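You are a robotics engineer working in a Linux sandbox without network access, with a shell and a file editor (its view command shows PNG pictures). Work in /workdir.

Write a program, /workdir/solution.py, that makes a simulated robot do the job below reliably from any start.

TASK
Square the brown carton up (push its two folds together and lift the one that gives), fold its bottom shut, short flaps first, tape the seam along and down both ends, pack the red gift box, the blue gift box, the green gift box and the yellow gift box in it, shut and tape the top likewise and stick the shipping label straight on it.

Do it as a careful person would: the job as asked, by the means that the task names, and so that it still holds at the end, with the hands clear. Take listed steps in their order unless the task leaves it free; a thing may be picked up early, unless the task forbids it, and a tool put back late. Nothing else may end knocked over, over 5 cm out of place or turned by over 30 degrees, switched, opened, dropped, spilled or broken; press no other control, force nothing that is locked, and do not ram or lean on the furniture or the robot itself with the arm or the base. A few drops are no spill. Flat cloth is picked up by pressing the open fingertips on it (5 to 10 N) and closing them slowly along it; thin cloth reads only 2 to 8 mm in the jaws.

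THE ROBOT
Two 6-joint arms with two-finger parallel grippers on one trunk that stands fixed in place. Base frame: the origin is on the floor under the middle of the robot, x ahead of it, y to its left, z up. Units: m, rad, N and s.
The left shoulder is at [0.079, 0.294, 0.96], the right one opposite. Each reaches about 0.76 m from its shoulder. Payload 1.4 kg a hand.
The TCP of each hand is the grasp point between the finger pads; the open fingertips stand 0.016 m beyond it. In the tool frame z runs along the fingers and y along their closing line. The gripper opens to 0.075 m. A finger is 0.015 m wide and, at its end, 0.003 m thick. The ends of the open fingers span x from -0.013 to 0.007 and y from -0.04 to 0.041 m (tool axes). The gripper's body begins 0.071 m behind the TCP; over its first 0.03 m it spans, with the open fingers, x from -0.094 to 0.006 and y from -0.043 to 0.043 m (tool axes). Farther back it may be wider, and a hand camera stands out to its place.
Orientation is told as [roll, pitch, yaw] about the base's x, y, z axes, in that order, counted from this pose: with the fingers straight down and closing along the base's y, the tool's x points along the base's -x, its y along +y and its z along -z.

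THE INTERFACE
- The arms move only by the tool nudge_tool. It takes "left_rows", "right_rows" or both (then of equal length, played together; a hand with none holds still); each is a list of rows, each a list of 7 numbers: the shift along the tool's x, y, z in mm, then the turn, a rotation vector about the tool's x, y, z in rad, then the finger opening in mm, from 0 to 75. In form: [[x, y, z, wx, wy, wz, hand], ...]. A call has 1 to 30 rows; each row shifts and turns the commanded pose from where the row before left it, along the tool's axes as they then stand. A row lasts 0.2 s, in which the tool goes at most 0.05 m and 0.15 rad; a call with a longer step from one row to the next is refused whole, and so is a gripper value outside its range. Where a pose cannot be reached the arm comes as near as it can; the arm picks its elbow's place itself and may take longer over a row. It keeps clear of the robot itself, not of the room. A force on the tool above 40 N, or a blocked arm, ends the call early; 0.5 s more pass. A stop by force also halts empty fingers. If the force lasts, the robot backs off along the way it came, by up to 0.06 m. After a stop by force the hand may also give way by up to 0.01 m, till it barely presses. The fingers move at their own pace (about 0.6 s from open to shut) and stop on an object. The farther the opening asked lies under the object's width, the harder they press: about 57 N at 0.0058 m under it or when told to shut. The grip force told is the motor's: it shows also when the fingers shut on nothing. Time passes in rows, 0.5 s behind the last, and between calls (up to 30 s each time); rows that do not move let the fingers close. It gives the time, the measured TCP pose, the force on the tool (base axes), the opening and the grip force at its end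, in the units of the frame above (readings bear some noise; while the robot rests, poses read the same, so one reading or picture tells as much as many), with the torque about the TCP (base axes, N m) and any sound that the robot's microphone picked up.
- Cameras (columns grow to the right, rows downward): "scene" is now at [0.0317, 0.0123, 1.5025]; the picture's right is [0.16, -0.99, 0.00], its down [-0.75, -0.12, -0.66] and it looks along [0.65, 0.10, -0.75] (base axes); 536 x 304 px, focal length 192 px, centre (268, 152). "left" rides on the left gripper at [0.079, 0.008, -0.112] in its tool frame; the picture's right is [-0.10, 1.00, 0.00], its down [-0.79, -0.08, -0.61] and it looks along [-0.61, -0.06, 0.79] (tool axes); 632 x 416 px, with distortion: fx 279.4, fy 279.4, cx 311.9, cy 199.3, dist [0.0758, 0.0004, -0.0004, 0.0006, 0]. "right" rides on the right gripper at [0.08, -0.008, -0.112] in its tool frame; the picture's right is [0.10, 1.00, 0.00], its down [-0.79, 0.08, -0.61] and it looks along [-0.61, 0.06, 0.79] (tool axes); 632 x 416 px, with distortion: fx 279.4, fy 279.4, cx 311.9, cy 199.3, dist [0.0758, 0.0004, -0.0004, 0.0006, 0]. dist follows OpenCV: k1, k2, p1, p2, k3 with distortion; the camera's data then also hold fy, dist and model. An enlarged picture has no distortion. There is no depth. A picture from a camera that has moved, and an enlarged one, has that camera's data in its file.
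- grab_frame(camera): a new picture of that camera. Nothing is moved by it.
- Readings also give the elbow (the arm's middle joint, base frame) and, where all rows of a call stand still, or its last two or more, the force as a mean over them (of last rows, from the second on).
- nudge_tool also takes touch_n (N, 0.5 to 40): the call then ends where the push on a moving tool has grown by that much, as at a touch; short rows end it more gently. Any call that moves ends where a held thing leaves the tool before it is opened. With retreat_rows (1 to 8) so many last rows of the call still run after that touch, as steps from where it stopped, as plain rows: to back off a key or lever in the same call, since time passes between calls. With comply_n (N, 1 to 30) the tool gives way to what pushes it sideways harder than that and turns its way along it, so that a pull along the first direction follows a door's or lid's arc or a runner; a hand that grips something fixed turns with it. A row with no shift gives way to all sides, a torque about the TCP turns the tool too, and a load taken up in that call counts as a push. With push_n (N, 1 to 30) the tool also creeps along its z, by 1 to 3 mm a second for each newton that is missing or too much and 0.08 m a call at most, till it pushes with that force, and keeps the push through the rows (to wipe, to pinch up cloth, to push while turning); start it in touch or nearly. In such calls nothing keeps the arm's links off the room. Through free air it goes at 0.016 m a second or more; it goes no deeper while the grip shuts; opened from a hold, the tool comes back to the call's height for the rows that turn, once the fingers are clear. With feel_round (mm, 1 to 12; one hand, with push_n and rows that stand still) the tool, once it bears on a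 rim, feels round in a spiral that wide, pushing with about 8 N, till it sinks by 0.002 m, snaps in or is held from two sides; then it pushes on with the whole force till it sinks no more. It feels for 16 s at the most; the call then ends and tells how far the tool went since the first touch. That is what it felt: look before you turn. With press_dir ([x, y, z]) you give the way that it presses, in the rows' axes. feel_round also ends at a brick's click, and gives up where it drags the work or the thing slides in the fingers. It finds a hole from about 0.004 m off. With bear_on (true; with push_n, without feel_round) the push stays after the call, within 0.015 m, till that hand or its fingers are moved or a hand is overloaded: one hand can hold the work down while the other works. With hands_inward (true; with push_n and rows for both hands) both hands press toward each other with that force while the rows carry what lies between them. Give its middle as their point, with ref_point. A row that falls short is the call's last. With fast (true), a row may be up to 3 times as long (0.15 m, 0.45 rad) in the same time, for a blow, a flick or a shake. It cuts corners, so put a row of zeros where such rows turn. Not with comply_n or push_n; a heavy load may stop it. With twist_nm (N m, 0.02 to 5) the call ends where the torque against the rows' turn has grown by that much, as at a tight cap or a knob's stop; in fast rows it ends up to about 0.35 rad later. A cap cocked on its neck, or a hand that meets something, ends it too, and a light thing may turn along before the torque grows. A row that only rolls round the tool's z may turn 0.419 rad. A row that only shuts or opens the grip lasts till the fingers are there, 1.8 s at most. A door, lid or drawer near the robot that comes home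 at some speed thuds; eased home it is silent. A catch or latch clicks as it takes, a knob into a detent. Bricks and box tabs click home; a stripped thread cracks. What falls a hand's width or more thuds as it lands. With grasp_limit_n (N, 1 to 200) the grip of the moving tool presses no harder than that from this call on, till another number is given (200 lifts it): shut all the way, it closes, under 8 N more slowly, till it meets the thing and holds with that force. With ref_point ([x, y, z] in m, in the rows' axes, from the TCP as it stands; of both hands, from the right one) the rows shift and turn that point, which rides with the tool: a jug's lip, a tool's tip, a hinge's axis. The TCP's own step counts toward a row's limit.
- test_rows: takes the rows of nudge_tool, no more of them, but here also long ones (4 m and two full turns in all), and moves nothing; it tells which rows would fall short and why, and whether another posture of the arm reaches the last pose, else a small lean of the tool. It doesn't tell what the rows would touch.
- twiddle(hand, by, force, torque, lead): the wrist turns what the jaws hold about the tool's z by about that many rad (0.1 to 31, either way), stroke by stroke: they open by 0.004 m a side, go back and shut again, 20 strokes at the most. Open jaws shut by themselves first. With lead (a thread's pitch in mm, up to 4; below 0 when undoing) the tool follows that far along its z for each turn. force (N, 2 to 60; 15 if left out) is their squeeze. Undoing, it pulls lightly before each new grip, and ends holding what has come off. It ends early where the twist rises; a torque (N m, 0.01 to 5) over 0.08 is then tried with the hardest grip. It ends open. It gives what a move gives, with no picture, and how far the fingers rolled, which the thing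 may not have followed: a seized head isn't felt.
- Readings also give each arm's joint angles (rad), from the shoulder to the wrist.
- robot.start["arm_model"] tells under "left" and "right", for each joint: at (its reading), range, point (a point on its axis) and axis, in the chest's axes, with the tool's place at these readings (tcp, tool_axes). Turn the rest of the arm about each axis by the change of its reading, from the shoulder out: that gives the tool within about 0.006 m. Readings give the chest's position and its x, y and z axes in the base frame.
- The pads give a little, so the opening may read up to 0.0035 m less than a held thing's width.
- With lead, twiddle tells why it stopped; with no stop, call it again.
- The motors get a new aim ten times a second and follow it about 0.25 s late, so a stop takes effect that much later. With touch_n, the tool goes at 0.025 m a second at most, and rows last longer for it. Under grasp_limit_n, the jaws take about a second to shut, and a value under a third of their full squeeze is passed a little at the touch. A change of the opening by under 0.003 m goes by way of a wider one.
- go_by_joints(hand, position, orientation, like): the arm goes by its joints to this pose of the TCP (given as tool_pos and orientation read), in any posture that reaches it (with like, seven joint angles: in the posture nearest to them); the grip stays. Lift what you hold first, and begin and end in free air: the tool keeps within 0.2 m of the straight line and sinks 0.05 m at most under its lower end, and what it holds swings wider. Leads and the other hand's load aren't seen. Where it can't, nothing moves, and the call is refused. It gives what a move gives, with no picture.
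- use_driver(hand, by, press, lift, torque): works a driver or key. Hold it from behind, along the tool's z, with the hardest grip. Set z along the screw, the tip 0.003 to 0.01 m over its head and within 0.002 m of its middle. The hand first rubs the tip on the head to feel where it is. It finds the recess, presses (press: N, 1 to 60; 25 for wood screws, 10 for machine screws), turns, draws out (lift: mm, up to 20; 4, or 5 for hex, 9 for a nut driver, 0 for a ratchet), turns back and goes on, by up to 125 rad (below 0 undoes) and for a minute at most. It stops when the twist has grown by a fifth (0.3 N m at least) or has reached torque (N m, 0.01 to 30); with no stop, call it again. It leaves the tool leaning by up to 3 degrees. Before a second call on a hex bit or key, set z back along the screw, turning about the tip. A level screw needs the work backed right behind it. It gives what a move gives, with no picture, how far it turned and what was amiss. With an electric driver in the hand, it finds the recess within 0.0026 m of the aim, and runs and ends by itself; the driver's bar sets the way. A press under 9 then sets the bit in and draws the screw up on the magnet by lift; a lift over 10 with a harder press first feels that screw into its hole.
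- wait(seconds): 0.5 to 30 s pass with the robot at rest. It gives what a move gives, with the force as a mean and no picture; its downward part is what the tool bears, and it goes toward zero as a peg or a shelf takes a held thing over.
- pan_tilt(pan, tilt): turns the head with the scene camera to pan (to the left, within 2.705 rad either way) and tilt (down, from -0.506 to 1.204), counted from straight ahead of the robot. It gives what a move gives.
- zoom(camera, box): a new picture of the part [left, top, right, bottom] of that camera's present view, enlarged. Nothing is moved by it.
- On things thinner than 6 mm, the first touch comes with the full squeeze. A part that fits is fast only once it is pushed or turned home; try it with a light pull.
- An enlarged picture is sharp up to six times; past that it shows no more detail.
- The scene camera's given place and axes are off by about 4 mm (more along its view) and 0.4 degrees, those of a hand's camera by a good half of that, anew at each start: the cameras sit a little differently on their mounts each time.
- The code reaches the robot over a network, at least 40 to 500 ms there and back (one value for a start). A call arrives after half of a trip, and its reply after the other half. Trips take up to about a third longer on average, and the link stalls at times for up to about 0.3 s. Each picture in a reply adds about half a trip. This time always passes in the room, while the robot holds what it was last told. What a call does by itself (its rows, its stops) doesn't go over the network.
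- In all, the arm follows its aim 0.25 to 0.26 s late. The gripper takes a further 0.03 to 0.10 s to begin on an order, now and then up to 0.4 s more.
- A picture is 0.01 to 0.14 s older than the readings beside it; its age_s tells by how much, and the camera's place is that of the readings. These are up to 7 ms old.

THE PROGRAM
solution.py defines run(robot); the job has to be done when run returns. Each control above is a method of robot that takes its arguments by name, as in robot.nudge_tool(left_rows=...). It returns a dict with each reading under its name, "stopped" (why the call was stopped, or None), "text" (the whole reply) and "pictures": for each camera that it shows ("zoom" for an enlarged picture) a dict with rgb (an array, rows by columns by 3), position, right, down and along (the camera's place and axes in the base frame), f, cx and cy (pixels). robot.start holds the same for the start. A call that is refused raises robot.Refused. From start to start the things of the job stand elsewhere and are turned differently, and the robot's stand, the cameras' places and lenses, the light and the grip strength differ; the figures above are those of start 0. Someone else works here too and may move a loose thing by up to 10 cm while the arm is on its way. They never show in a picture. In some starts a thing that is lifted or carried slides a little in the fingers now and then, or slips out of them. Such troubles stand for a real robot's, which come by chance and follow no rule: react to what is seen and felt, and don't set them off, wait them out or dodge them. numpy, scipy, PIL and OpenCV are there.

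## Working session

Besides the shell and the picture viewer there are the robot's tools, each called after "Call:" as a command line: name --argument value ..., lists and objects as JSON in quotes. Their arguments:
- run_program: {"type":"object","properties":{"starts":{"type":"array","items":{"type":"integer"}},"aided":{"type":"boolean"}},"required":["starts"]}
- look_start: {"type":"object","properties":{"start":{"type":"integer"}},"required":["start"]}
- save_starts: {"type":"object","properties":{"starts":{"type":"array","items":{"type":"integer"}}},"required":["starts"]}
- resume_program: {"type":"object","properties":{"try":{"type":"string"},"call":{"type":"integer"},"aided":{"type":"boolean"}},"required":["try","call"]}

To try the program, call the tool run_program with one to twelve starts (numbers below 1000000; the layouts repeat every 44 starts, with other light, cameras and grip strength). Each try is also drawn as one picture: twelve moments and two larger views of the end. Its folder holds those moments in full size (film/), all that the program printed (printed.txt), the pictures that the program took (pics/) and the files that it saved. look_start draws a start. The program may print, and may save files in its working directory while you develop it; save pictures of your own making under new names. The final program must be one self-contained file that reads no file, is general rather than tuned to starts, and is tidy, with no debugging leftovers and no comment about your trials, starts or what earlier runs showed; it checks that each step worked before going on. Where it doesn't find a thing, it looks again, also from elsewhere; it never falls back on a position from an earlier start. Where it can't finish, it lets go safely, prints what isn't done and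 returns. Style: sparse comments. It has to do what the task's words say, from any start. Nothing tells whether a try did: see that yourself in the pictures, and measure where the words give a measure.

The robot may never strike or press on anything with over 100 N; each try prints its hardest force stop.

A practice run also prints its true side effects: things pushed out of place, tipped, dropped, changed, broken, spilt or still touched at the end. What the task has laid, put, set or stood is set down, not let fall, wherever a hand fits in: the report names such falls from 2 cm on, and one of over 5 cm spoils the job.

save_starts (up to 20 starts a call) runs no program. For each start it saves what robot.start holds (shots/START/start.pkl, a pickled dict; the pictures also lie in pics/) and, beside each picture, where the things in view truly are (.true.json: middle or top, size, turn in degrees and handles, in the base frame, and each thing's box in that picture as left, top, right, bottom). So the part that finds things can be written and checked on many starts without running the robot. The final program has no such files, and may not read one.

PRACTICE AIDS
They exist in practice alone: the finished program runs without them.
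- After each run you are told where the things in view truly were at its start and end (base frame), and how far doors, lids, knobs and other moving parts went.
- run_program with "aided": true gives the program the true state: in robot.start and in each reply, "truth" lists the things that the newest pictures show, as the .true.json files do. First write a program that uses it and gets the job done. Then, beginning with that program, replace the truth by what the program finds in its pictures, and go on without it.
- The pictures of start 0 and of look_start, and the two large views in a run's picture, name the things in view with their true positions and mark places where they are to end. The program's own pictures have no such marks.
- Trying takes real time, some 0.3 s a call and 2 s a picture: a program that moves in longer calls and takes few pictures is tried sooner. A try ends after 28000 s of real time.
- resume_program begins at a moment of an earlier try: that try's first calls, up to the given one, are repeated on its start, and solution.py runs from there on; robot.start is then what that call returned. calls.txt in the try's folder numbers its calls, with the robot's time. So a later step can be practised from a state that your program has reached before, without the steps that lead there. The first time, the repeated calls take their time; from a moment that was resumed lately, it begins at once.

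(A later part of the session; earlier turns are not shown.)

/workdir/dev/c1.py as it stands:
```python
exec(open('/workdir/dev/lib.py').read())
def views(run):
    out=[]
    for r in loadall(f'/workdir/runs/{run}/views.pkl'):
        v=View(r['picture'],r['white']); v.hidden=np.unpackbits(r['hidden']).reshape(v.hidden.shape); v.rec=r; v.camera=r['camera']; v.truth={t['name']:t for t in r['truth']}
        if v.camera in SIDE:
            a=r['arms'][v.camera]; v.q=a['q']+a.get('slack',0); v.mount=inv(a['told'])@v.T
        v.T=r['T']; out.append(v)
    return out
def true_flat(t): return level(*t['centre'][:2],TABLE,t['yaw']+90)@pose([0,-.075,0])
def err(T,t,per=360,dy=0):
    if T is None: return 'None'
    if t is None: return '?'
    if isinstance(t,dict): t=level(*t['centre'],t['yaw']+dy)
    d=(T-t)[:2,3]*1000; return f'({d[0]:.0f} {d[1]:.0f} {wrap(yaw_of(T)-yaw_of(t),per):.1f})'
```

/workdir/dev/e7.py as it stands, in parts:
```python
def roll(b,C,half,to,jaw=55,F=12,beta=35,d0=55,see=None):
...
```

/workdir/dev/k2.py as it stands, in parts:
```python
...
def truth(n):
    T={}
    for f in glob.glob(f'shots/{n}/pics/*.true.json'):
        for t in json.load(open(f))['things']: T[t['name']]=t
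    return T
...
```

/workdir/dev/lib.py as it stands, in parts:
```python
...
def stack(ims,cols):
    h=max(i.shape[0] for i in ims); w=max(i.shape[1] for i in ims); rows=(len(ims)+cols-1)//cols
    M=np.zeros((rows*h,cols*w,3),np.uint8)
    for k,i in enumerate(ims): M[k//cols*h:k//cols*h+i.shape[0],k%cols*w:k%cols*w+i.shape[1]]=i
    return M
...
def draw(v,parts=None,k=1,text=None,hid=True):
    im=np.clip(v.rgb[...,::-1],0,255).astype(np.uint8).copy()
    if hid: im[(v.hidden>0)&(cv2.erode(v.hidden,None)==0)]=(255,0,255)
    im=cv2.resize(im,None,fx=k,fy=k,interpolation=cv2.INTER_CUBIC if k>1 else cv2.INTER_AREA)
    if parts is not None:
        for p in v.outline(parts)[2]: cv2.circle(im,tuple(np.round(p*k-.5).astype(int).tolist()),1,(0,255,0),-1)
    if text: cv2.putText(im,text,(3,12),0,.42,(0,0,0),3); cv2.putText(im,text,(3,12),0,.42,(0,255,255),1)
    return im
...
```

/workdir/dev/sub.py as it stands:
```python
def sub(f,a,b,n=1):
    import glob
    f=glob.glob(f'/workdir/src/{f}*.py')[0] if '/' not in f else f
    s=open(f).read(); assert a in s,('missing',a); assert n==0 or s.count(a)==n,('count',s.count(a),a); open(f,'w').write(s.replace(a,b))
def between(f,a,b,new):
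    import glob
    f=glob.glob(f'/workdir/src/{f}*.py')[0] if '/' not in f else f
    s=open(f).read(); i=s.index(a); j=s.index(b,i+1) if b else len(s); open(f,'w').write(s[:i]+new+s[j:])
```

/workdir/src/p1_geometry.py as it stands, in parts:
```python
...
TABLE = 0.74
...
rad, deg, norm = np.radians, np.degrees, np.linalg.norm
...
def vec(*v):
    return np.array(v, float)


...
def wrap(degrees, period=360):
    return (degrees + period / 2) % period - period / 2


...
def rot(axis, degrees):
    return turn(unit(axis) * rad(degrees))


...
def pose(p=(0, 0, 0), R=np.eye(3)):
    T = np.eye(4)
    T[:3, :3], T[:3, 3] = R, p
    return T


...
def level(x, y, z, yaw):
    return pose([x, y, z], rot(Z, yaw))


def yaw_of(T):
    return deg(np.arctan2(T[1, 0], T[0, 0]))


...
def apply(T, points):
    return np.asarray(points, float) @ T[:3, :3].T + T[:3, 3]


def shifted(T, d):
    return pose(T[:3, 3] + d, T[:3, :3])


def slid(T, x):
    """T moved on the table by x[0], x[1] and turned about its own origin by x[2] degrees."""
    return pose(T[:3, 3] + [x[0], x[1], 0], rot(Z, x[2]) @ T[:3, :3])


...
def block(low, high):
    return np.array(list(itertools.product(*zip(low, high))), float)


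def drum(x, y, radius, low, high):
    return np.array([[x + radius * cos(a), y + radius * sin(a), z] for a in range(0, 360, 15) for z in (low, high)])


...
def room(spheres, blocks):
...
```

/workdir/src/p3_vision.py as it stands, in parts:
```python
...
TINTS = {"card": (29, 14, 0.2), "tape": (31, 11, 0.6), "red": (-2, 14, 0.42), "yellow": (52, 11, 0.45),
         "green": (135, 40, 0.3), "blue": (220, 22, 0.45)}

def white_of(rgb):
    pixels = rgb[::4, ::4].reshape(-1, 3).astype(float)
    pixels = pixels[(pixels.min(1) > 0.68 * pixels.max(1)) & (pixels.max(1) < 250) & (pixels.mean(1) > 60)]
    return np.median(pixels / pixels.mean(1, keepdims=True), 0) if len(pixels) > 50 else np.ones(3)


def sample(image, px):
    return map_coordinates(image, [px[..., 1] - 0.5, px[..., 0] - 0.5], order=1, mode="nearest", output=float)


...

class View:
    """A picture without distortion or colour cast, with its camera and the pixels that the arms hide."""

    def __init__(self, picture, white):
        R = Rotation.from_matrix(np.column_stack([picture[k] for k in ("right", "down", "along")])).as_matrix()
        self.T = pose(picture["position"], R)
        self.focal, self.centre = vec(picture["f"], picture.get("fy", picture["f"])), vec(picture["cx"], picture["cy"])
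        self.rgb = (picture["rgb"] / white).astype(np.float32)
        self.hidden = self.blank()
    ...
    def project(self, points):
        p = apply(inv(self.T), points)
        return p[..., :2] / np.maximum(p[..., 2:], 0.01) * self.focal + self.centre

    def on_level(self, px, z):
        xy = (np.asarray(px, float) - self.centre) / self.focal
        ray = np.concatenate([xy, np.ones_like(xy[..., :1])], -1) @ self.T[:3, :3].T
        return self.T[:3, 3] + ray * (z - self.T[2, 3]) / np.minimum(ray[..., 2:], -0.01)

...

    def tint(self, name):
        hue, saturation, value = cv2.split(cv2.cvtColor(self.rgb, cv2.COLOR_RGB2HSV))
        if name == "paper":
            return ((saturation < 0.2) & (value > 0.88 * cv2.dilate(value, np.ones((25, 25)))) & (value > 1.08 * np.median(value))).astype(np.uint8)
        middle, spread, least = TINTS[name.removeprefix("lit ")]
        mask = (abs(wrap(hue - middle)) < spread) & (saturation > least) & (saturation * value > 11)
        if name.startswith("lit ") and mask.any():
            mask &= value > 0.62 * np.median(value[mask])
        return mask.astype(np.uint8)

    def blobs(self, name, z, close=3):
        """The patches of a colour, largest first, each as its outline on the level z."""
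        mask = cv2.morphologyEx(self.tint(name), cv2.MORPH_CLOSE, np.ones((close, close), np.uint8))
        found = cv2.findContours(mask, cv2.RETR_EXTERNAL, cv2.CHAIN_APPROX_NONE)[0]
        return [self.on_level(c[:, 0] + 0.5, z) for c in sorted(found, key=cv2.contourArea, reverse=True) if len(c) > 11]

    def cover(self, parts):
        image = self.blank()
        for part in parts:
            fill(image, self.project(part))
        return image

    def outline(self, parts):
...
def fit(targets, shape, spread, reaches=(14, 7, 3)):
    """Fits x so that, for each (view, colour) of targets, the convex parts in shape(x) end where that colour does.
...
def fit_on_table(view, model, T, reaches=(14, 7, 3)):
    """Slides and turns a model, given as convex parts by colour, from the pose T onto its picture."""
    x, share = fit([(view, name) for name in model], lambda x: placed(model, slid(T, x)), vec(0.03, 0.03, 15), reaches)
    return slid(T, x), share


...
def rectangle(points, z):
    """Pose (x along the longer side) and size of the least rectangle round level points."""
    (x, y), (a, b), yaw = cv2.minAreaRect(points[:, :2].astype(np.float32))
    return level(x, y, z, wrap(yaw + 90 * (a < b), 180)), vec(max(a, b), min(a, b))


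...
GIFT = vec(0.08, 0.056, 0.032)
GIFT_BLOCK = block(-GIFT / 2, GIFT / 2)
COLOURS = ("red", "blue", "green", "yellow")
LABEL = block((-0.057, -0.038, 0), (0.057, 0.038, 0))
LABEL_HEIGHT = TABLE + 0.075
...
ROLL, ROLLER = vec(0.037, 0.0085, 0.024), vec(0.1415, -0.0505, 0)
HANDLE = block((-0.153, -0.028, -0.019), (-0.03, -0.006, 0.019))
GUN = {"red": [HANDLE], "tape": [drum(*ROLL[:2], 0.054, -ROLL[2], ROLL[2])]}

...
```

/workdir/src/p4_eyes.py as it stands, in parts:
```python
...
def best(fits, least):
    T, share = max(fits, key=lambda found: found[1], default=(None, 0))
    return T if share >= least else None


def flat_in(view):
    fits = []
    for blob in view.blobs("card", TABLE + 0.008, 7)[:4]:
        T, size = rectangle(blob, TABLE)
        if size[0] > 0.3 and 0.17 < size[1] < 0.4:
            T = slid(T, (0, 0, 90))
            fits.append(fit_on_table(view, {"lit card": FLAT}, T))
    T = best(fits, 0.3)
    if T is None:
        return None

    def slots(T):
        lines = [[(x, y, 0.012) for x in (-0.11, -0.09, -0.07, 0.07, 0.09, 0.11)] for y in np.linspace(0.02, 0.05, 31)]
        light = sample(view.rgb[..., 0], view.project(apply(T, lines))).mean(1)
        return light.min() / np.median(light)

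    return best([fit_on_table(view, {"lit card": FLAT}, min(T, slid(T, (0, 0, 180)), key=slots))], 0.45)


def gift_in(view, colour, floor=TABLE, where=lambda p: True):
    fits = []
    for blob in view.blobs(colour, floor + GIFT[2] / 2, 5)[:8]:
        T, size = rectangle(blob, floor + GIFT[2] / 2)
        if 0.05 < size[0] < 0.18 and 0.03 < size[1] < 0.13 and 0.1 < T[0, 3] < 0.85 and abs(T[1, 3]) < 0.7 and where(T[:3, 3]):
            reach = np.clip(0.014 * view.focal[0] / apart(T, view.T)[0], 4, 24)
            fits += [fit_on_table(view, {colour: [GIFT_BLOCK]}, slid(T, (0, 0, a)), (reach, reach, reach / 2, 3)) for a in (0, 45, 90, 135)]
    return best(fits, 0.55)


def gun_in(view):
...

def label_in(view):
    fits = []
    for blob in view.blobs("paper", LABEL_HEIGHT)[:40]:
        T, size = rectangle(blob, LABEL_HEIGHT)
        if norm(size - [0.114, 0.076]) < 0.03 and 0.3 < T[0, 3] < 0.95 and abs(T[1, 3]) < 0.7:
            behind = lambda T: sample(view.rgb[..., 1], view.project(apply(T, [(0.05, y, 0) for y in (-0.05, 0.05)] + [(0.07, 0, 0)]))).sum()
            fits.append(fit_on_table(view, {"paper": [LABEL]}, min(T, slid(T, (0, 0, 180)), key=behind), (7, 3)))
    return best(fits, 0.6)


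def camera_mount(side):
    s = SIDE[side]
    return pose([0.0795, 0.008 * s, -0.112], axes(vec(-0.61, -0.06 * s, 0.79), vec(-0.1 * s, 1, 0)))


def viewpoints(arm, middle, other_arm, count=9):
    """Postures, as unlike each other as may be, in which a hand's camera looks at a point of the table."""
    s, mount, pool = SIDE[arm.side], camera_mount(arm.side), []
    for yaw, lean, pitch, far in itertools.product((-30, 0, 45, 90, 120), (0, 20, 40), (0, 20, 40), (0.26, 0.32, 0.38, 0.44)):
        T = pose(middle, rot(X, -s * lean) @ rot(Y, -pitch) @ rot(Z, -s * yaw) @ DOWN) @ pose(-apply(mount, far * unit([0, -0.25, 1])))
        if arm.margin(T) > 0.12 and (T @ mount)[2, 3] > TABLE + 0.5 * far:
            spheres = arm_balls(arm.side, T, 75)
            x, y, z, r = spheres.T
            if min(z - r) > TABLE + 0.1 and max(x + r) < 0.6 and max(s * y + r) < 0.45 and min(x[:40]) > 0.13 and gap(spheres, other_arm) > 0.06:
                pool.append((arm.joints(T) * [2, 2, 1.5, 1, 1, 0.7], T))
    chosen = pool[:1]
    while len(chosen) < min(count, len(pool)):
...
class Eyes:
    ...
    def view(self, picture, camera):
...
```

View /workdir/m.png

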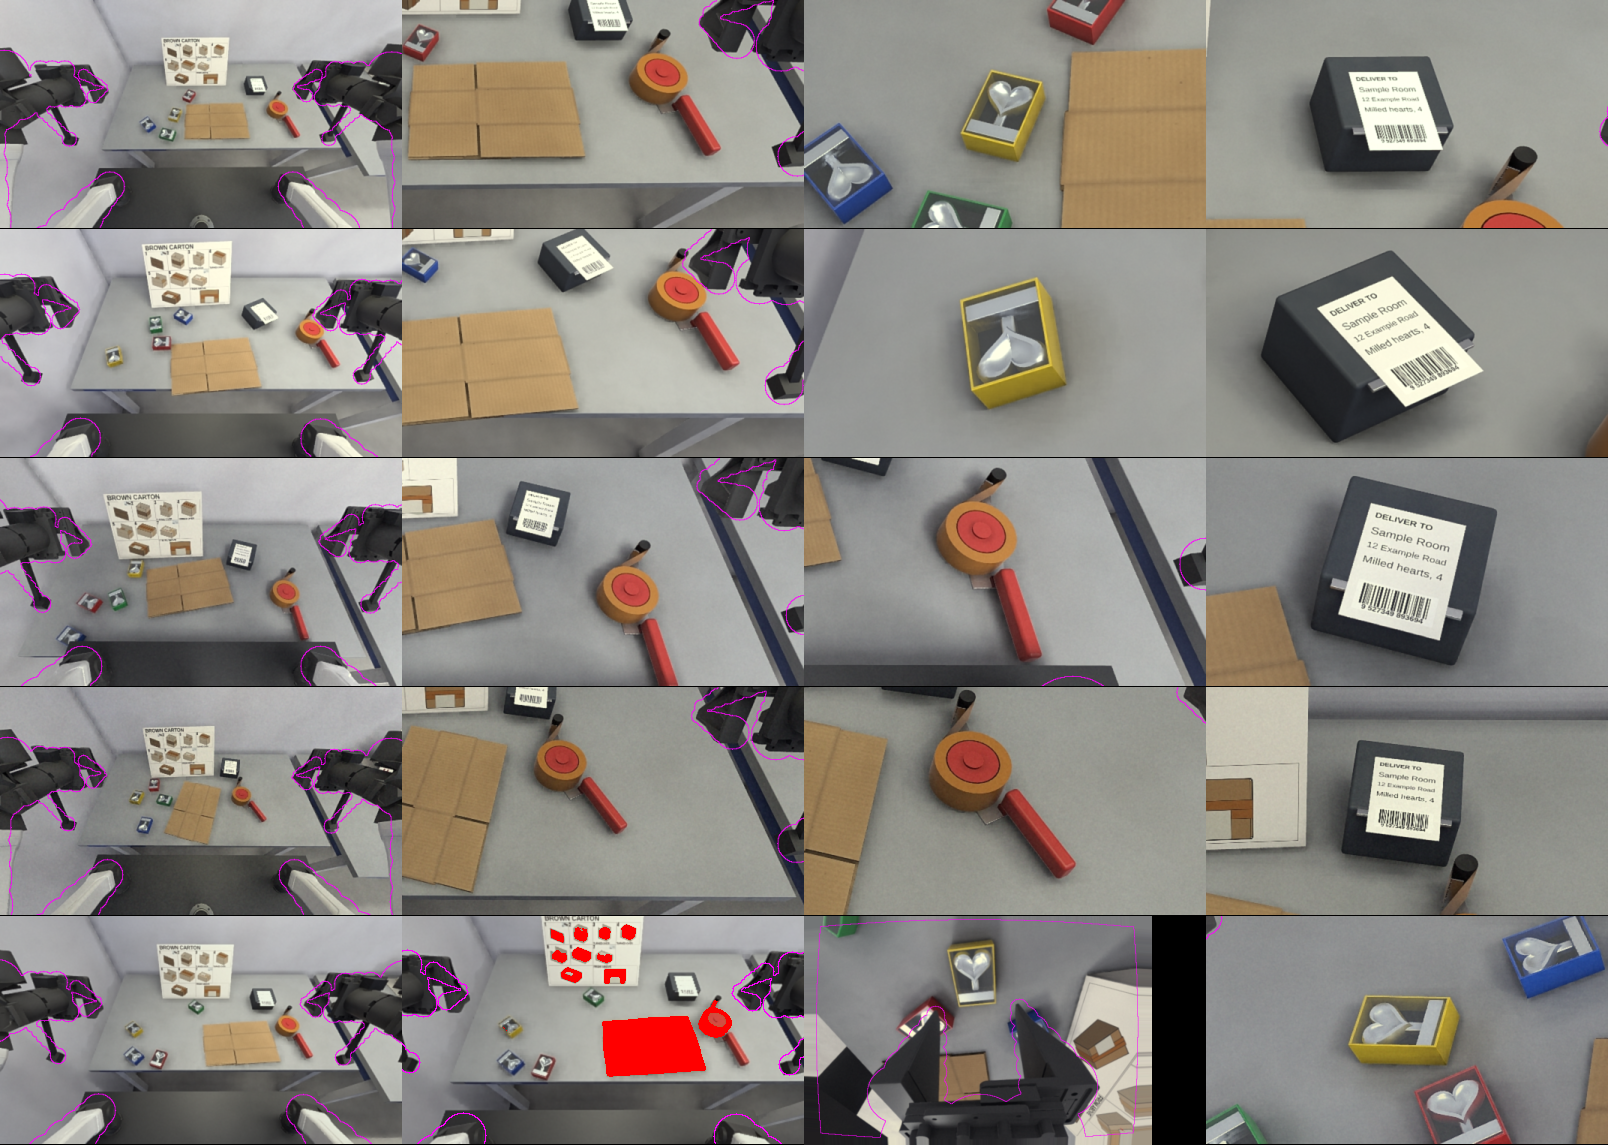

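```bash
cd /workdir && python3 - <<'E'
exec(open('dev/sub.py').read())
between('p3','TINTS = ','def white_of','''TINTS = {"card": (29, 14, 0.2), "tape": (31, 11, 0.55), "red": (-4, 16, 0.3), "yellow": (53, 11, 0.3),
         "green": (138, 40, 0.22), "blue": (221, 20, 0.33)}


''')
between('p3','    def tint(self','    def cover','''    def tint(self, name):
        *manner, colour = name.split()
        hue, saturation, value = cv2.split(cv2.cvtColor(self.rgb, cv2.COLOR_RGB2HSV))
        if colour == "paper":
            mask = (saturation < 0.2) & (value > np.percentile(value, (50, 99.7)).mean())
        else:
            middle, spread, least = TINTS[colour]
            mask = (abs(wrap(hue - middle)) < spread) & (saturation > least) & (saturation * value > (22 if colour == "blue" else 12))
        if "lit" in manner and mask.any():
            mask &= value > 0.62 * np.median(value[mask])
        mask = mask.astype(np.uint8)
        if "whole" in manner:
            for contour in patches(mask):
                cv2.fillConvexPoly(mask, cv2.convexHull(contour), 1)
        return mask

    def blobs(self, name, z, least=1):
        """The patches of a colour, largest first, each as its outline on the level z."""
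        mask = cv2.morphologyEx(self.tint(name), cv2.MORPH_OPEN, cv2.getStructuringElement(cv2.MORPH_ELLIPSE, (least, least)))
        return [self.on_level(contour[:, 0] + 0.5, z) for contour in patches(mask)]

''')
sub('p3','class View:','''def patches(mask):
    found = cv2.findContours(cv2.morphologyEx(mask, cv2.MORPH_CLOSE, None), cv2.RETR_EXTERNAL, cv2.CHAIN_APPROX_NONE)[0]
    return [contour for contour in sorted(found, key=cv2.contourArea, reverse=True) if len(contour) > 11]


class View:''')
sub('p3','''GUN = {"red": [HANDLE], "tape": [drum(*ROLL[:2], 0.054, -ROLL[2], ROLL[2])]}''','''GUN = {"red": [HANDLE], "card": [drum(*ROLL[:2], 0.054, -ROLL[2], ROLL[2])]}''')
sub('p4','view.blobs("card", TABLE + 0.008, 7)','view.blobs("card", TABLE + 0.008, 15)')
sub('p4','view.blobs(colour, floor + GIFT[2] / 2, 5)','view.blobs("whole " + colour, floor + GIFT[2] / 2)')
sub('p4','{colour: [GIFT_BLOCK]}','{"whole " + colour: [GIFT_BLOCK]}')
between('p4','def label_in','def camera_mount','''def label_in(view):
    def beside(T):
        return sample(view.rgb[..., 1], view.project(apply(T, [(x, y, 0) for x in (0.05, 0.065, 0.075) for y in (-0.05, 0.05)]))).sum()

    fits = []
    for blob in view.blobs("paper", LABEL_HEIGHT)[:10]:
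        T, size = rectangle(blob, LABEL_HEIGHT)
        if norm(size - [0.114, 0.076]) < 0.03:
            back = slid(T, (0, 0, 180))
            fits.append(fit_on_table(view, {"whole paper": [LABEL]}, back if beside(back) < 0.6 * beside(T) else T, (7, 3)))
    return best(fits, 0.6)


def boards_in(view):
    """Blocks for white boards that stand on the table, such as the leaflet."""
    boards = []
    for blob in view.blobs("paper", TABLE)[:2]:
        ring = cv2.approxPolyDP(cv2.convexHull(blob[:, :2].astype(np.float32)), 0.01, True)[:, 0]
        for a, b in zip(ring, np.roll(ring, -1, 0)):
            yaw, half = deg(np.arctan2(b[0] - a[0], a[1] - b[1])), norm(b - a) / 2
            if 0.15 < half < 0.3 and abs(yaw) < 50 and 0.45 < (a[0] + b[0]) / 2 < 0.9:
                boards.append(apply(level(*(a + b) / 2, TABLE, yaw) @ pose(R=rot(Y, 25)), block((0, -half, 0), (0.05, half, 0.3))))
    return boards


''')
E
cat > dev/c6.py <<'E'
exec(open('/workdir/dev/c1.py').read())
import time
for n in (1,3,5,6,8,11,16):
    A=views(f'034_start{n}'); V=[v for v in A if v.camera=='scene']; t=V[2].truth; T=true_flat(t['brown carton'])
    t0=time.time(); F=flat_in(V[2])
    print(n,err(F,T),'|',*[err(gift_in(V[5+k],c),t.get(c+' gift box'),180,90) for k,c in enumerate(COLOURS)],'|',err(gun_in(V[9]),t.get('red tape gun')),err(label_in(V[10]),t.get('shipping label'),dy=90),round(time.time()-t0,1))
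    H=[v for v in A if v.rec['by'].startswith('after') and v.camera=='left']; cs=[c for c in COLOURS if t[c+' gift box']['centre'][0]<.56 and t[c+' gift box']['centre'][1]<.42]
    print('    hand',*[c[0]+err(gift_in(v,c),t.get(c+' gift box'),180,90) for v,c in zip(H,cs)],'leaf',t['leaflet']['centre'],[b[[0,2],:2].round(2).tolist() for b in boards_in(V[2])],
      'rank',[[k for k,b in enumerate(V[2].blobs(c,t[nm]['centre'][2])) if norm(b.mean(0)-t[nm]['centre'])<.05][:1] for c,nm in [('whole '+c,c+' gift box') for c in COLOURS]+[('paper','shipping label'),('tape','red tape gun')]])
print(flat_in(views('034_start15')[0]) is not None,t['leaflet']['size'])
E
OMP_NUM_THREADS=1 python3 dev/c6.py
```

```text
Traceback (most recent call last):
  File "/workdir/dev/c6.py", line 6, in <module>
    print(n,err(F,T),'|',*[err(gift_in(V[5+k],c),t.get(c+' gift box'),180,90) for k,c in enumerate(COLOURS)],'|',err(gun_in(V[9]),t.get('red tape gun')),err(label_in(V[10]),t.get('shipping label'),dy=90),round(time.time()-t0,1))
                                                                                                                                                                      ~^^^^
IndexError: list index out of range
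```

```bash
cd /workdir && sed -i 's/V\[9\]/V[-2]/; s/V\[10\]/V[-1]/; s/,(.tape.,.red tape gun.)\]\])/,("tape","red tape gun")] if nm in t])/' dev/c6.py && OMP_NUM_THREADS=1 python3 dev/c6.py
```

```text
1 (-2 4 0.8) | (-4 5 0.8) (-5 3 0.6) (-4 2 -0.1) (-4 3 0.5) | None (0 6 0.5) 0.5Traceback (most recent call last):
  File "/workdir/dev/c6.py", line 8, in <module>
    print('    hand',*[c[0]+err(gift_in(v,c),t.get(c+' gift box'),180,90) for v,c in zip(H,cs)],'leaf',t['leaflet']['centre'],[b[[0,2],:2].round(2).tolist() for b in boards_in(V[2])],
                                                                                                       ~^^^^^^^^^^^
KeyError: 'leaflet'
```

```bash
cd /workdir && sed -i 's/t=V\[2\].truth;/t={k:x for v in A for k,x in v.truth.items()};/' dev/c6.py && OMP_NUM_THREADS=1 python3 dev/c6.py
```

```text
1 (-2 4 0.8) | (-4 5 0.8) (-5 3 0.6) (-4 2 -0.1) (-4 3 0.5) | None (0 6 0.5) 0.5
    hand b(-7 5 0.7) g(-3 5 1.2) y(-3 5 0.4) leaf [0.844, 0.03, 0.873] [[[0.75, -0.17], [0.75, 0.24]]] rank [[2], [2], [0], [0], [5], [0]]
3 (2 -5 -0.5) | (6 -5 0.1) (5 -6 -0.5) (2 -7 -0.5) (3 -6 -1.1) | None (-2 -6 -0.5) 0.5Traceback (most recent call last):
  File "/workdir/dev/c6.py", line 8, in <module>
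    print('    hand',*[c[0]+err(gift_in(v,c),t.get(c+' gift box'),180,90) for v,c in zip(H,cs)],'leaf',t['leaflet']['centre'],[b[[0,2],:2].round(2).tolist() for b in boards_in(V[2])],
                                                                                                       ~^^^^^^^^^^^
KeyError: 'leaflet'
```

```bash
cd /workdir && sed -i "s/t\['leaflet'\]\['centre'\]/t.get('leaflet',{}).get('centre')/; s/gun_in(V\[-2\])/gun_in(V[-2] if len(V)>10 else V[4])/" dev/c6.py && OMP_NUM_THREADS=1 python3 dev/c6.py
```

```text
1 (-2 4 0.8) | (-4 5 0.8) (-5 3 0.6) (-4 2 -0.1) (-4 3 0.5) | (2 6 -0.8) (0 6 0.5) 0.5
    hand b(-7 5 0.7) g(-3 5 1.2) y(-3 5 0.4) leaf [0.844, 0.03, 0.873] [[[0.75, -0.17], [0.75, 0.24]]] rank [[2], [2], [0], [0], [5], [0]]
3 (2 -5 -0.5) | (6 -5 0.1) (5 -6 -0.5) (2 -7 -0.5) (3 -6 -1.1) | (-3 -2 -2.0) (-2 -6 -0.5) 0.6
    hand r(6 1 0.3) b(4 -2 -0.8) leaf None [[[0.81, -0.19], [0.81, 0.23]]] rank [[1], [0], [0], [0], [3], [0]]
5 (-1 -1 0.4) | (-2 -3 -0.0) (-2 -2 0.2) (-2 -2 0.3) (-2 -3 0.2) | ? (-2 -0 -0.2) 0.6
    hand r(-1 -1 -0.6) y(-1 2 0.1) leaf [0.842, 0.062, 0.873] [[[0.76, -0.15], [0.74, 0.26]]] rank [[1], [1], [0], [0], [6]]
6 (-0 6 0.4) | (-1 5 0.5) (-1 4 0.9) (-0 4 0.6) (-1 5 -0.0) | (1 9 -1.8) (1 6 0.6) 0.5
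    hand bNone g(-1 9 0.1) leaf [0.92, 0.053, 0.873] [[[0.83, -0.15], [0.85, 0.27]]] rank [[2], [1], [0], [0], [3], [0]]
8 (-0 5 0.3) | (-2 4 0.6) (-3 5 -0.4) (-3 3 0.8) (-3 4 0.4) | (1 8 -1.1) (0 6 0.3) 0.5
    hand r(-4 5 0.2) y(-4 7 0.5) leaf [0.794, 0.13, 0.873] [[[0.9, 0.79], [0.75, 1.28]]] rank [[2], [2], [0], [0], [3], [0]]
11 (-2 -4 -0.6) | (-1 -5 -0.7) (-1 -6 0.1) (-2 -5 0.4) (-3 -6 0.5) | (-4 -2 -1.3) (-3 -4 179.9) 0.6
    hand g(-2 -4 0.2) y(0 -6 0.0) leaf [0.688, 0.21, 0.873] [[[0.86, -0.65], [0.89, -0.29]], [[0.6, -0.01], [0.59, 0.41]]] rank [[2], [1], [0], [0], [4], [0]]
16 (-3 -2 -1.0) | (3 -5 -0.3) (3 -2 -0.1) (2 -4 -0.6) (4 -3 -0.2) | (-2 -2 -1.3) (-0 -5 179.9) 0.5
    hand b(7 1 0.1) gNone y(8 0 -0.4) leaf [0.796, 0.133, 0.873] [[[0.72, -0.09], [0.71, 0.33]]] rank [[1], [0], [0], [0], [5], [0]]
True [0.42, 0.193, 0.265]
```

```bash
cd /workdir && cat > dev/c7.py <<'E'
exec(open('/workdir/dev/c1.py').read())
ims=[]
for n,k in ((6,0),(16,1)):
    v=[v for v in views(f'034_start{n}') if v.rec['by'].startswith('after') and v.camera=='left'][k]; ims.append(draw(v,k=.73))
V=[v for v in views('034_start8') if v.camera=='scene']; im=draw(V[2]); im[V[2].tint('paper')>0]=(255,255,0); ims.append(im)
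for n in (6,11,16):
    A=views(f'034_start{n}'); V=[v for v in A if v.camera=='scene']; t={k:x for v in A for k,x in v.truth.items()}
    g=t['red tape gun']; T=shifted(level(*g['centre'],g['yaw']),label_in(V[-1])[:3,3]-t['shipping label']['centre']); v=V[-2]
    im=draw(v,k=2)
    for part in (HANDLE,drum(*ROLL[:2],.054,-.024,.024),drum(*ROLLER[:2],.012,-.025,.025)[::3],np.array([[.1305,-.025,z] for z in (-.025,.025)])):
        for p in v.project(apply(T,part)): cv2.circle(im,tuple(np.round(p*2-.5).astype(int).tolist()),1,(0,255,0),-1)
    c=(v.project(T[:3,3])*2).astype(int); ims.append(im[max(0,c[1]-290):c[1]+290,c[0]-250:c[0]+280])
cv2.imwrite('/workdir/m.png',stack([stack(ims[:3],3),stack(ims[3:],3)],1)[np.r_[0:304,580:1150]])
E
OMP_NUM_THREADS=1 python3 dev/c7.py
```

```text
Traceback (most recent call last):
  File "/workdir/dev/c7.py", line 13, in <module>
    cv2.imwrite('/workdir/m.png',stack([stack(ims[:3],3),stack(ims[3:],3)],1)[np.r_[0:304,580:1150]])
                                 ~~~~~~~~~~~~~~~~~~~~~~~~~~~~~~~~~~~~~~~~~~~~^^^^^^^^^^^^^^^^^^^^^^^
IndexError: index 1116 is out of bounds for axis 0 with size 1116
```

View /workdir/m.png

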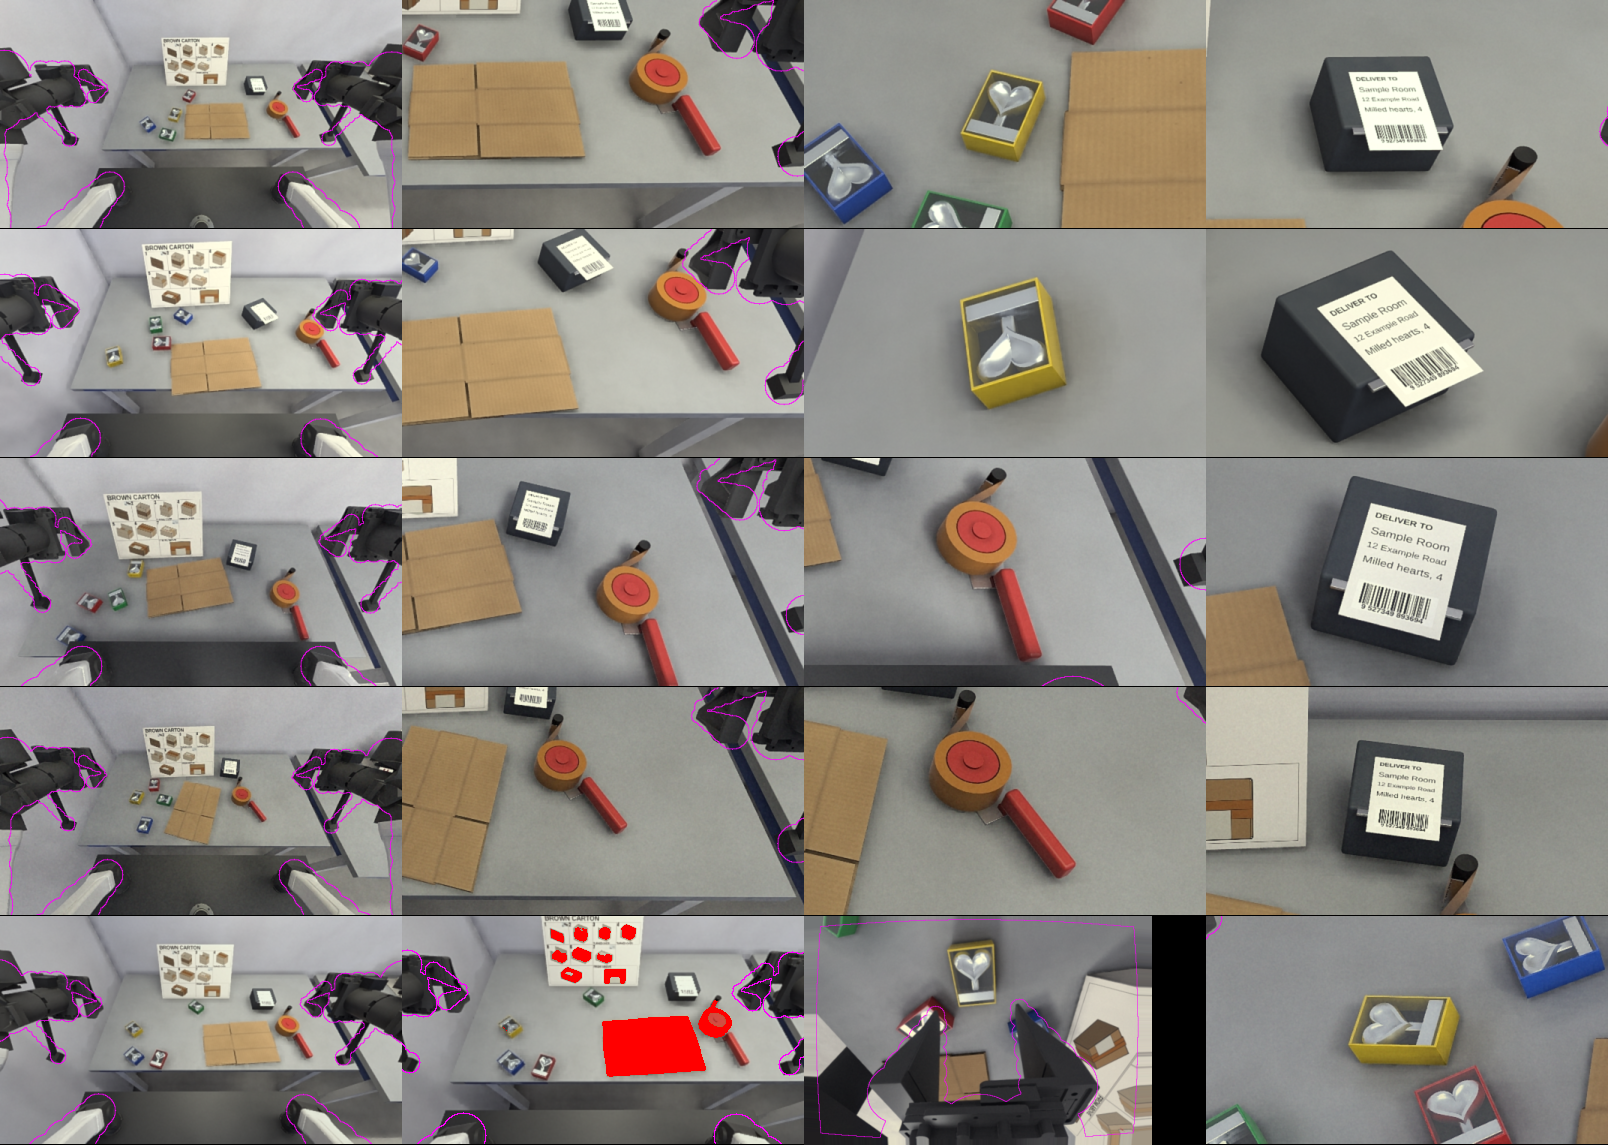

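```bash
cd /workdir && sed -i 's/580:1150/558:1116/' dev/c7.py && sed -i "2i if os.path.exists('/workdir/m.png'): os.remove('/workdir/m.png')" dev/lib.py && OMP_NUM_THREADS=1 python3 dev/c7.py
```

```text
(no output)
```

View /workdir/m.png

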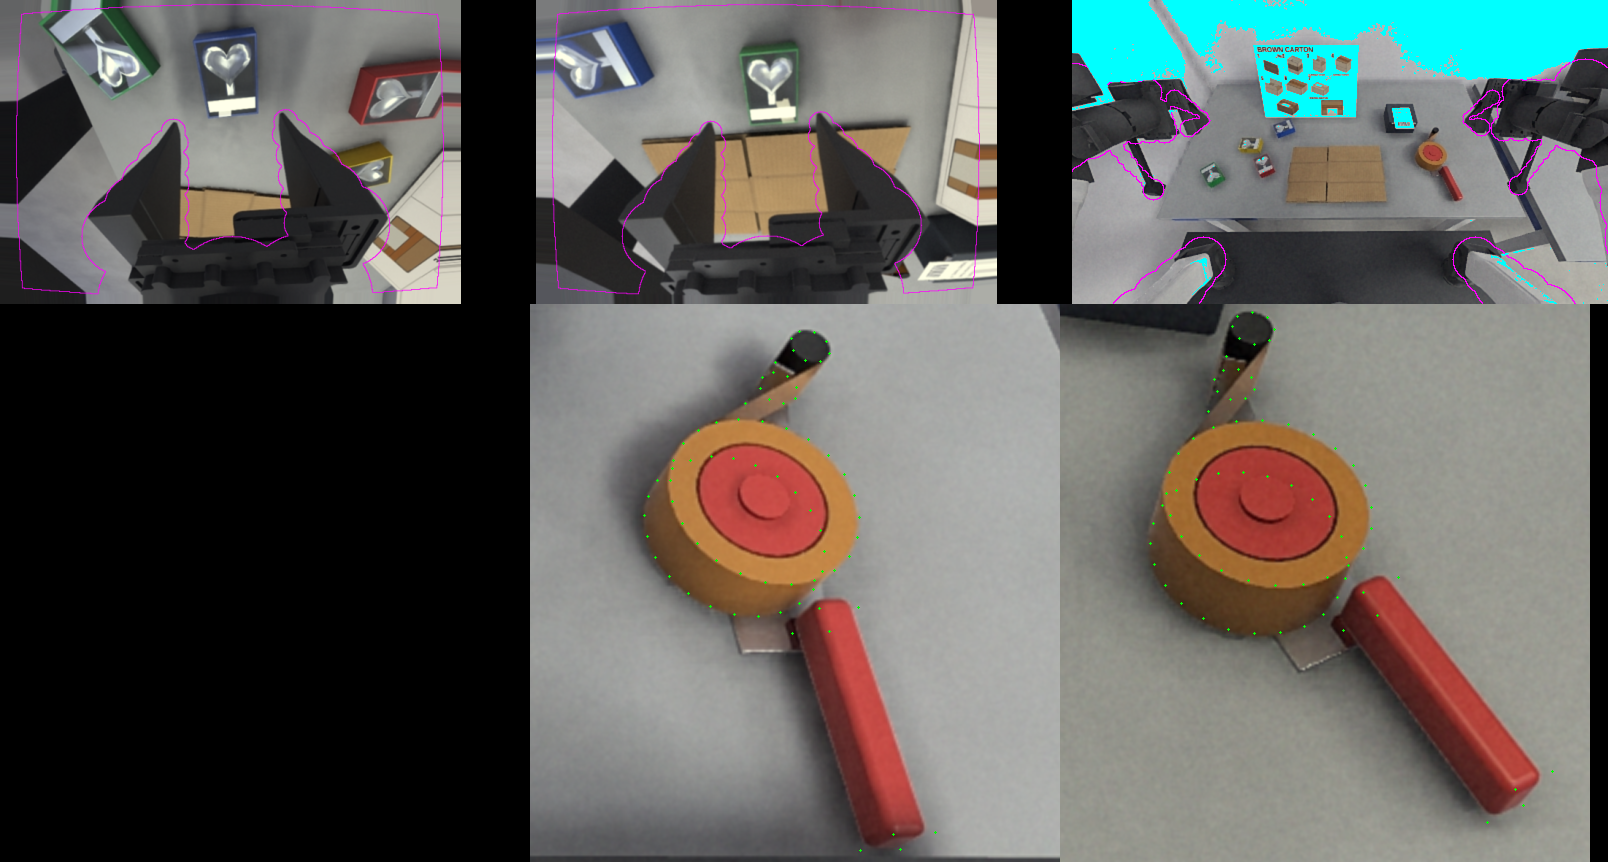

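```bash
cd /workdir && python3 - <<'E'
exec(open('dev/sub.py').read())
sub('p3','''            for contour in patches(mask):
                cv2.fill''','''            for contour in patches(mask, 9):
                cv2.fill''')
sub('p3','''def patches(mask):
    found = cv2.findContours(cv2.morphologyEx(mask, cv2.MORPH_CLOSE, None), cv2.RETR_EXTERNAL, cv2.CHAIN_APPROX_NONE)[0]
''','''def patches(mask):
    found = cv2.findContours(mask, cv2.RETR_EXTERNAL, cv2.CHAIN_APPROX_NONE)[0]
''')
sub('p3','''            for contour in patches(mask, 9):
                cv2.fillConvexPoly(mask, cv2.convexHull(contour), 1)
''','''            for contour in patches(cv2.dilate(mask, None, iterations=3)):
                cv2.fillConvexPoly(mask, cv2.convexHull(contour), 1)
            mask = cv2.erode(mask, None, iterations=3)
''')
between('p4','def label_in','def camera_mount','''def label_in(view):
    def barcode(T):
        return sample(view.rgb[..., 1], view.project(apply(T, grid((-0.044, -0.028), (-0.022, 0.022))))).mean()

    fits = []
    for blob in view.blobs("paper", LABEL_HEIGHT)[:10]:
        T, size = rectangle(blob, LABEL_HEIGHT)
        if norm(size - [0.114, 0.076]) < 0.03:
            fits.append(fit_on_table(view, {"whole paper": [LABEL]}, min(T, slid(T, (0, 0, 180)), key=barcode), (7, 3)))
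    return best(fits, 0.6)


def boards_in(view):
    """Blocks for white boards that stand on the table, such as the leaflet."""
    boards = []
    for blob in view.blobs("paper", TABLE)[:4]:
        ring = cv2.approxPolyDP(blob[:, :2].astype(np.float32), 0.025, True)[:, 0]
        for a, b in zip(ring, np.roll(ring, -1, 0)):
            yaw, half, middle = deg(np.arctan2(b[0] - a[0], a[1] - b[1])), norm(b - a) / 2, (a + b) / 2
            if 0.15 < half < 0.3 and abs(yaw) < 50 and 0.45 < middle[0] < 0.9 and abs(middle[1]) < 0.4:
                boards.append(apply(level(*middle, TABLE, yaw) @ pose(R=rot(Y, 25)), block((0, -half, 0), (0.05, half, 0.3))))
    return boards


''')
sub('p1','def drum(','''def grid(xs, ys, z=0.0, count=15):
    return np.array([[x, y, z] for x in np.linspace(*xs, count) for y in np.linspace(*ys, count)])


def drum(''')
E
cat > dev/c8.py <<'E'
exec(open('/workdir/dev/c1.py').read())
D=[]
for n in (6,8,11,16,1,3):
    A=views(f'034_start{n}'); V=[v for v in A if v.camera=='scene']; t={k:x for v in A for k,x in v.truth.items()}
    g=t['red tape gun']; T=level(*g['centre'],g['yaw']); v=V[-2] if len(V)>10 else V[4]
    T=slid(T,(0,0,wrap(yaw_of(label_in(V[-1]))-t['shipping label']['yaw']-90)))
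    x,s=fit([(v,'card')],lambda x:[[apply(slid(T,[*x,0]),GUN['card'][0])]],vec(.03,.03)); D.append((v,slid(T,[*x,0]))); print(x,s,(label_in(V[-1])[:3,3]-t['shipping label']['centre']))
def H(x):
    r=.004; return np.array([p+np.sign(vec(-.09,-.017,0)-p)*r*m for p in block((-.153+x[0],-.028+x[2],-.019-x[3]),(-.03+x[1],-.006+x[2],.019+x[3])) for m in (1-np.eye(3))*.6])
print(fit([(v,'red') for v,T in D],lambda x:[[apply(T,H(x))] for v,T in D],np.full(4,.01)))
E
OMP_NUM_THREADS=1 python3 dev/c8.py; OMP_NUM_THREADS=1 python3 dev/c6.py | cut -c1-130
```

```text
[0.0013 0.0076] 0.8666666666666667 [0.001  0.0065 0.    ]
[0.0015 0.0065] 0.8392857142857143 [0.0005 0.0064 0.    ]
[-0.0038 -0.0029] 0.7636363636363637 [-0.0033 -0.0044  0.    ]
[-0.0019 -0.003 ] 0.8214285714285714 [-0.0003 -0.005   0.    ]
[0.0013 0.0052] 0.8333333333333334 [0.0003 0.0062 0.    ]
[-0.0031 -0.0034] 0.8 [-0.0022 -0.006   0.    ]
(array([ 0.0013,  0.0077, -0.001 , -0.004 ]), np.float64(0.959349593495935))
1 (-2 4 0.8) | (-4 5 0.8) (-5 3 0.6) (-4 2 -0.1) (-4 3 0.5) | (2 6 -0.8) (0 6 0.5) 0.5
    hand b(-7 5 0.7) g(-3 5 1.9) y(-3 5 0.4) leaf [0.844, 0.03, 0.873] [[[0.75, -0.17], [0.75, 0.24]]] rank [[1], [2], [0], [0], [
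3 (2 -5 -0.5) | (6 -5 0.1) (5 -6 -0.5) (2 -7 -0.5) (3 -6 -1.1) | (-3 -2 -2.0) (-2 -6 -0.5) 0.5
    hand r(6 1 0.3) b(4 -2 -0.6) leaf None [[[0.81, -0.19], [0.81, 0.23]]] rank [[1], [0], [0], [0], [3], [0]]
5 (-1 -1 0.4) | (-2 -3 -0.0) (-2 -2 0.2) (-2 -2 0.3) (-2 -3 0.2) | ? (-2 -0 -0.2) 0.5
    hand r(-1 -1 -0.6) y(-1 2 0.1) leaf [0.842, 0.062, 0.873] [[[0.76, -0.15], [0.74, 0.26]]] rank [[1], [1], [0], [0], [5]]
6 (-0 6 0.4) | (-1 5 0.5) (-1 4 0.9) (-0 4 0.6) (-1 5 -0.1) | (1 9 -1.8) (1 6 0.7) 0.5
    hand bNone g(-1 9 0.0) leaf [0.92, 0.053, 0.873] [] rank [[1], [0], [0], [0], [3], [0]]
8 (-0 5 0.3) | (-2 4 0.6) (-3 5 -0.4) (-3 3 0.8) (-3 4 0.4) | (1 8 -1.1) (0 6 0.2) 0.5
    hand r(-4 5 0.2) y(-4 7 0.5) leaf [0.794, 0.13, 0.873] [] rank [[1], [2], [0], [0], [3], [0]]
11 (-2 -4 -0.6) | (-1 -5 -0.7) (-1 -6 0.1) (-2 -5 0.4) (-3 -6 0.5) | (-4 -2 -1.3) (-3 -4 -0.1) 0.5
    hand g(-2 -4 0.2) y(0 -6 0.0) leaf [0.688, 0.21, 0.873] [] rank [[2], [1], [0], [0], [3], [0]]
16 (-3 -2 -1.0) | (3 -5 -0.3) (3 -2 -0.1) (2 -4 -0.6) (4 -3 -0.2) | (-2 -2 -1.3) (-0 -5 -0.3) 0.5
    hand b(7 1 0.1) gNone y(8 0 -0.4) leaf [0.796, 0.133, 0.873] [[[0.72, -0.09], [0.71, 0.33]]] rank [[1], [0], [0], [0], [5], [0
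True [0.42, 0.193, 0.265]
```

```bash
cd /workdir && python3 - <<'E'
exec(open('dev/sub.py').read())
sub('p3','HANDLE = block((-0.153, -0.028, -0.019), (-0.03, -0.006, 0.019))','HANDLE = block((-0.151, -0.0285, -0.0135), (-0.023, -0.0075, 0.0135))')
between('p4','def boards_in','def camera_mount','''def leaflet_in(view, known):
    """The leaflet as a list of at most one block. Its drawings are the only brown that belongs to no known thing."""
    drawings = [blob for blob in view.blobs("card", TABLE, 3) if 0.5 < blob[:, 0].min() < 1.2 and abs(blob[:, 1].mean()) < 0.5
                and room(np.r_[blob.mean(0), 0][None], known) > 0.05]
    if len(drawings) < 2:
        return []
    x, y, _ = np.concatenate(drawings).T
    return [apply(pose([x.min() - 0.035, y.mean(), TABLE], rot(Y, 25)), block((0, -0.26, 0), (0.05, 0.26, 0.3)))]


''')
sub('dev/c6.py',"[b[[0,2],:2].round(2).tolist() for b in boards_in(V[2])]","[b[[0,2],:2].round(2).tolist() for b in leaflet_in(V[2],[apply(F,block((-.122,-.185,0),(.122,.185,.012))),apply(gun_in(V[4]),block((-.155,-.065,-.03),(.155,.065,.03)))])]")
E
cat > dev/c8.py <<'E'
exec(open('/workdir/dev/c1.py').read())
for n,k,c in ((6,0,'blue'),(16,1,'green')):
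    v=[v for v in views(f'034_start{n}') if v.rec['by'].startswith('after') and v.camera=='left'][k]
    hsv=cv2.cvtColor(v.rgb,cv2.COLOR_RGB2HSV); x0=262 if n==6 else 276
    print(hsv[100,x0:x0+16].T*[[1],[100],[1]]//1, [rectangle(b,.756)[1] for b in v.blobs('whole '+c,.756)][:4])
E
OMP_NUM_THREADS=1 python3 dev/c8.py; OMP_NUM_THREADS=1 python3 dev/c6.py | grep -o -e 'leaf.*rank' -e '| ([^|]*$'
```

```text
[[186. 186. 180. 160. 130. 111. 119. 127. 157. 212. 222. 224. 224. 224. 223. 220.]
 [  2.   2.   1.   1.   1.   1.   1.   1.   1.   6.  17.  33.  39.  37.  29.  21.]
 [102. 102. 102. 102. 102. 101. 100. 101. 102. 106. 112. 111. 107.  93.  75.  66.]] [array([0.0907, 0.061 ])]
[[ 94.  83.  78.  94. 114. 124. 127. 128. 131. 139. 148. 156. 162. 160. 131.  91.]
 [  4.   4.   4.   5.   8.  15.  23.  27.  27.  23.  17.  14.  12.   9.   6.   7.]
 [125. 122. 119. 118. 118. 123. 130. 132. 116.  94.  83.  81.  89. 117. 171. 227.]] [array([0.073 , 0.0601]), array([0.0391, 0.0053])]
| (1 5 0.7) (0 6 0.5) 0.5
leaf [0.844, 0.03, 0.873] [[[0.73, -0.21], [0.73, 0.31]]] rank
| (-3 -3 -0.4) (-2 -6 -0.5) 0.5
leaf None [[[0.79, -0.23], [0.79, 0.29]]] rank
leaf [0.842, 0.062, 0.873] [[[0.73, -0.18], [0.73, 0.34]]] rank
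| (1 8 0.1) (1 6 0.7) 0.6
leaf [0.92, 0.053, 0.873] [[[0.81, -0.14], [0.81, 0.38]]] rank
| (1 7 0.2) (0 6 0.2) 0.5
leaf [0.794, 0.13, 0.873] [[[0.68, -0.08], [0.68, 0.44]]] rank
| (-4 -3 -0.2) (-3 -4 -0.1) 0.6
leaf [0.688, 0.21, 0.873] [[[0.57, 0.0], [0.57, 0.52]]] rank
| (-2 -3 0.0) (-0 -5 -0.3) 0.5
leaf [0.796, 0.133, 0.873] [[[0.69, -0.09], [0.69, 0.43]]] rank
```

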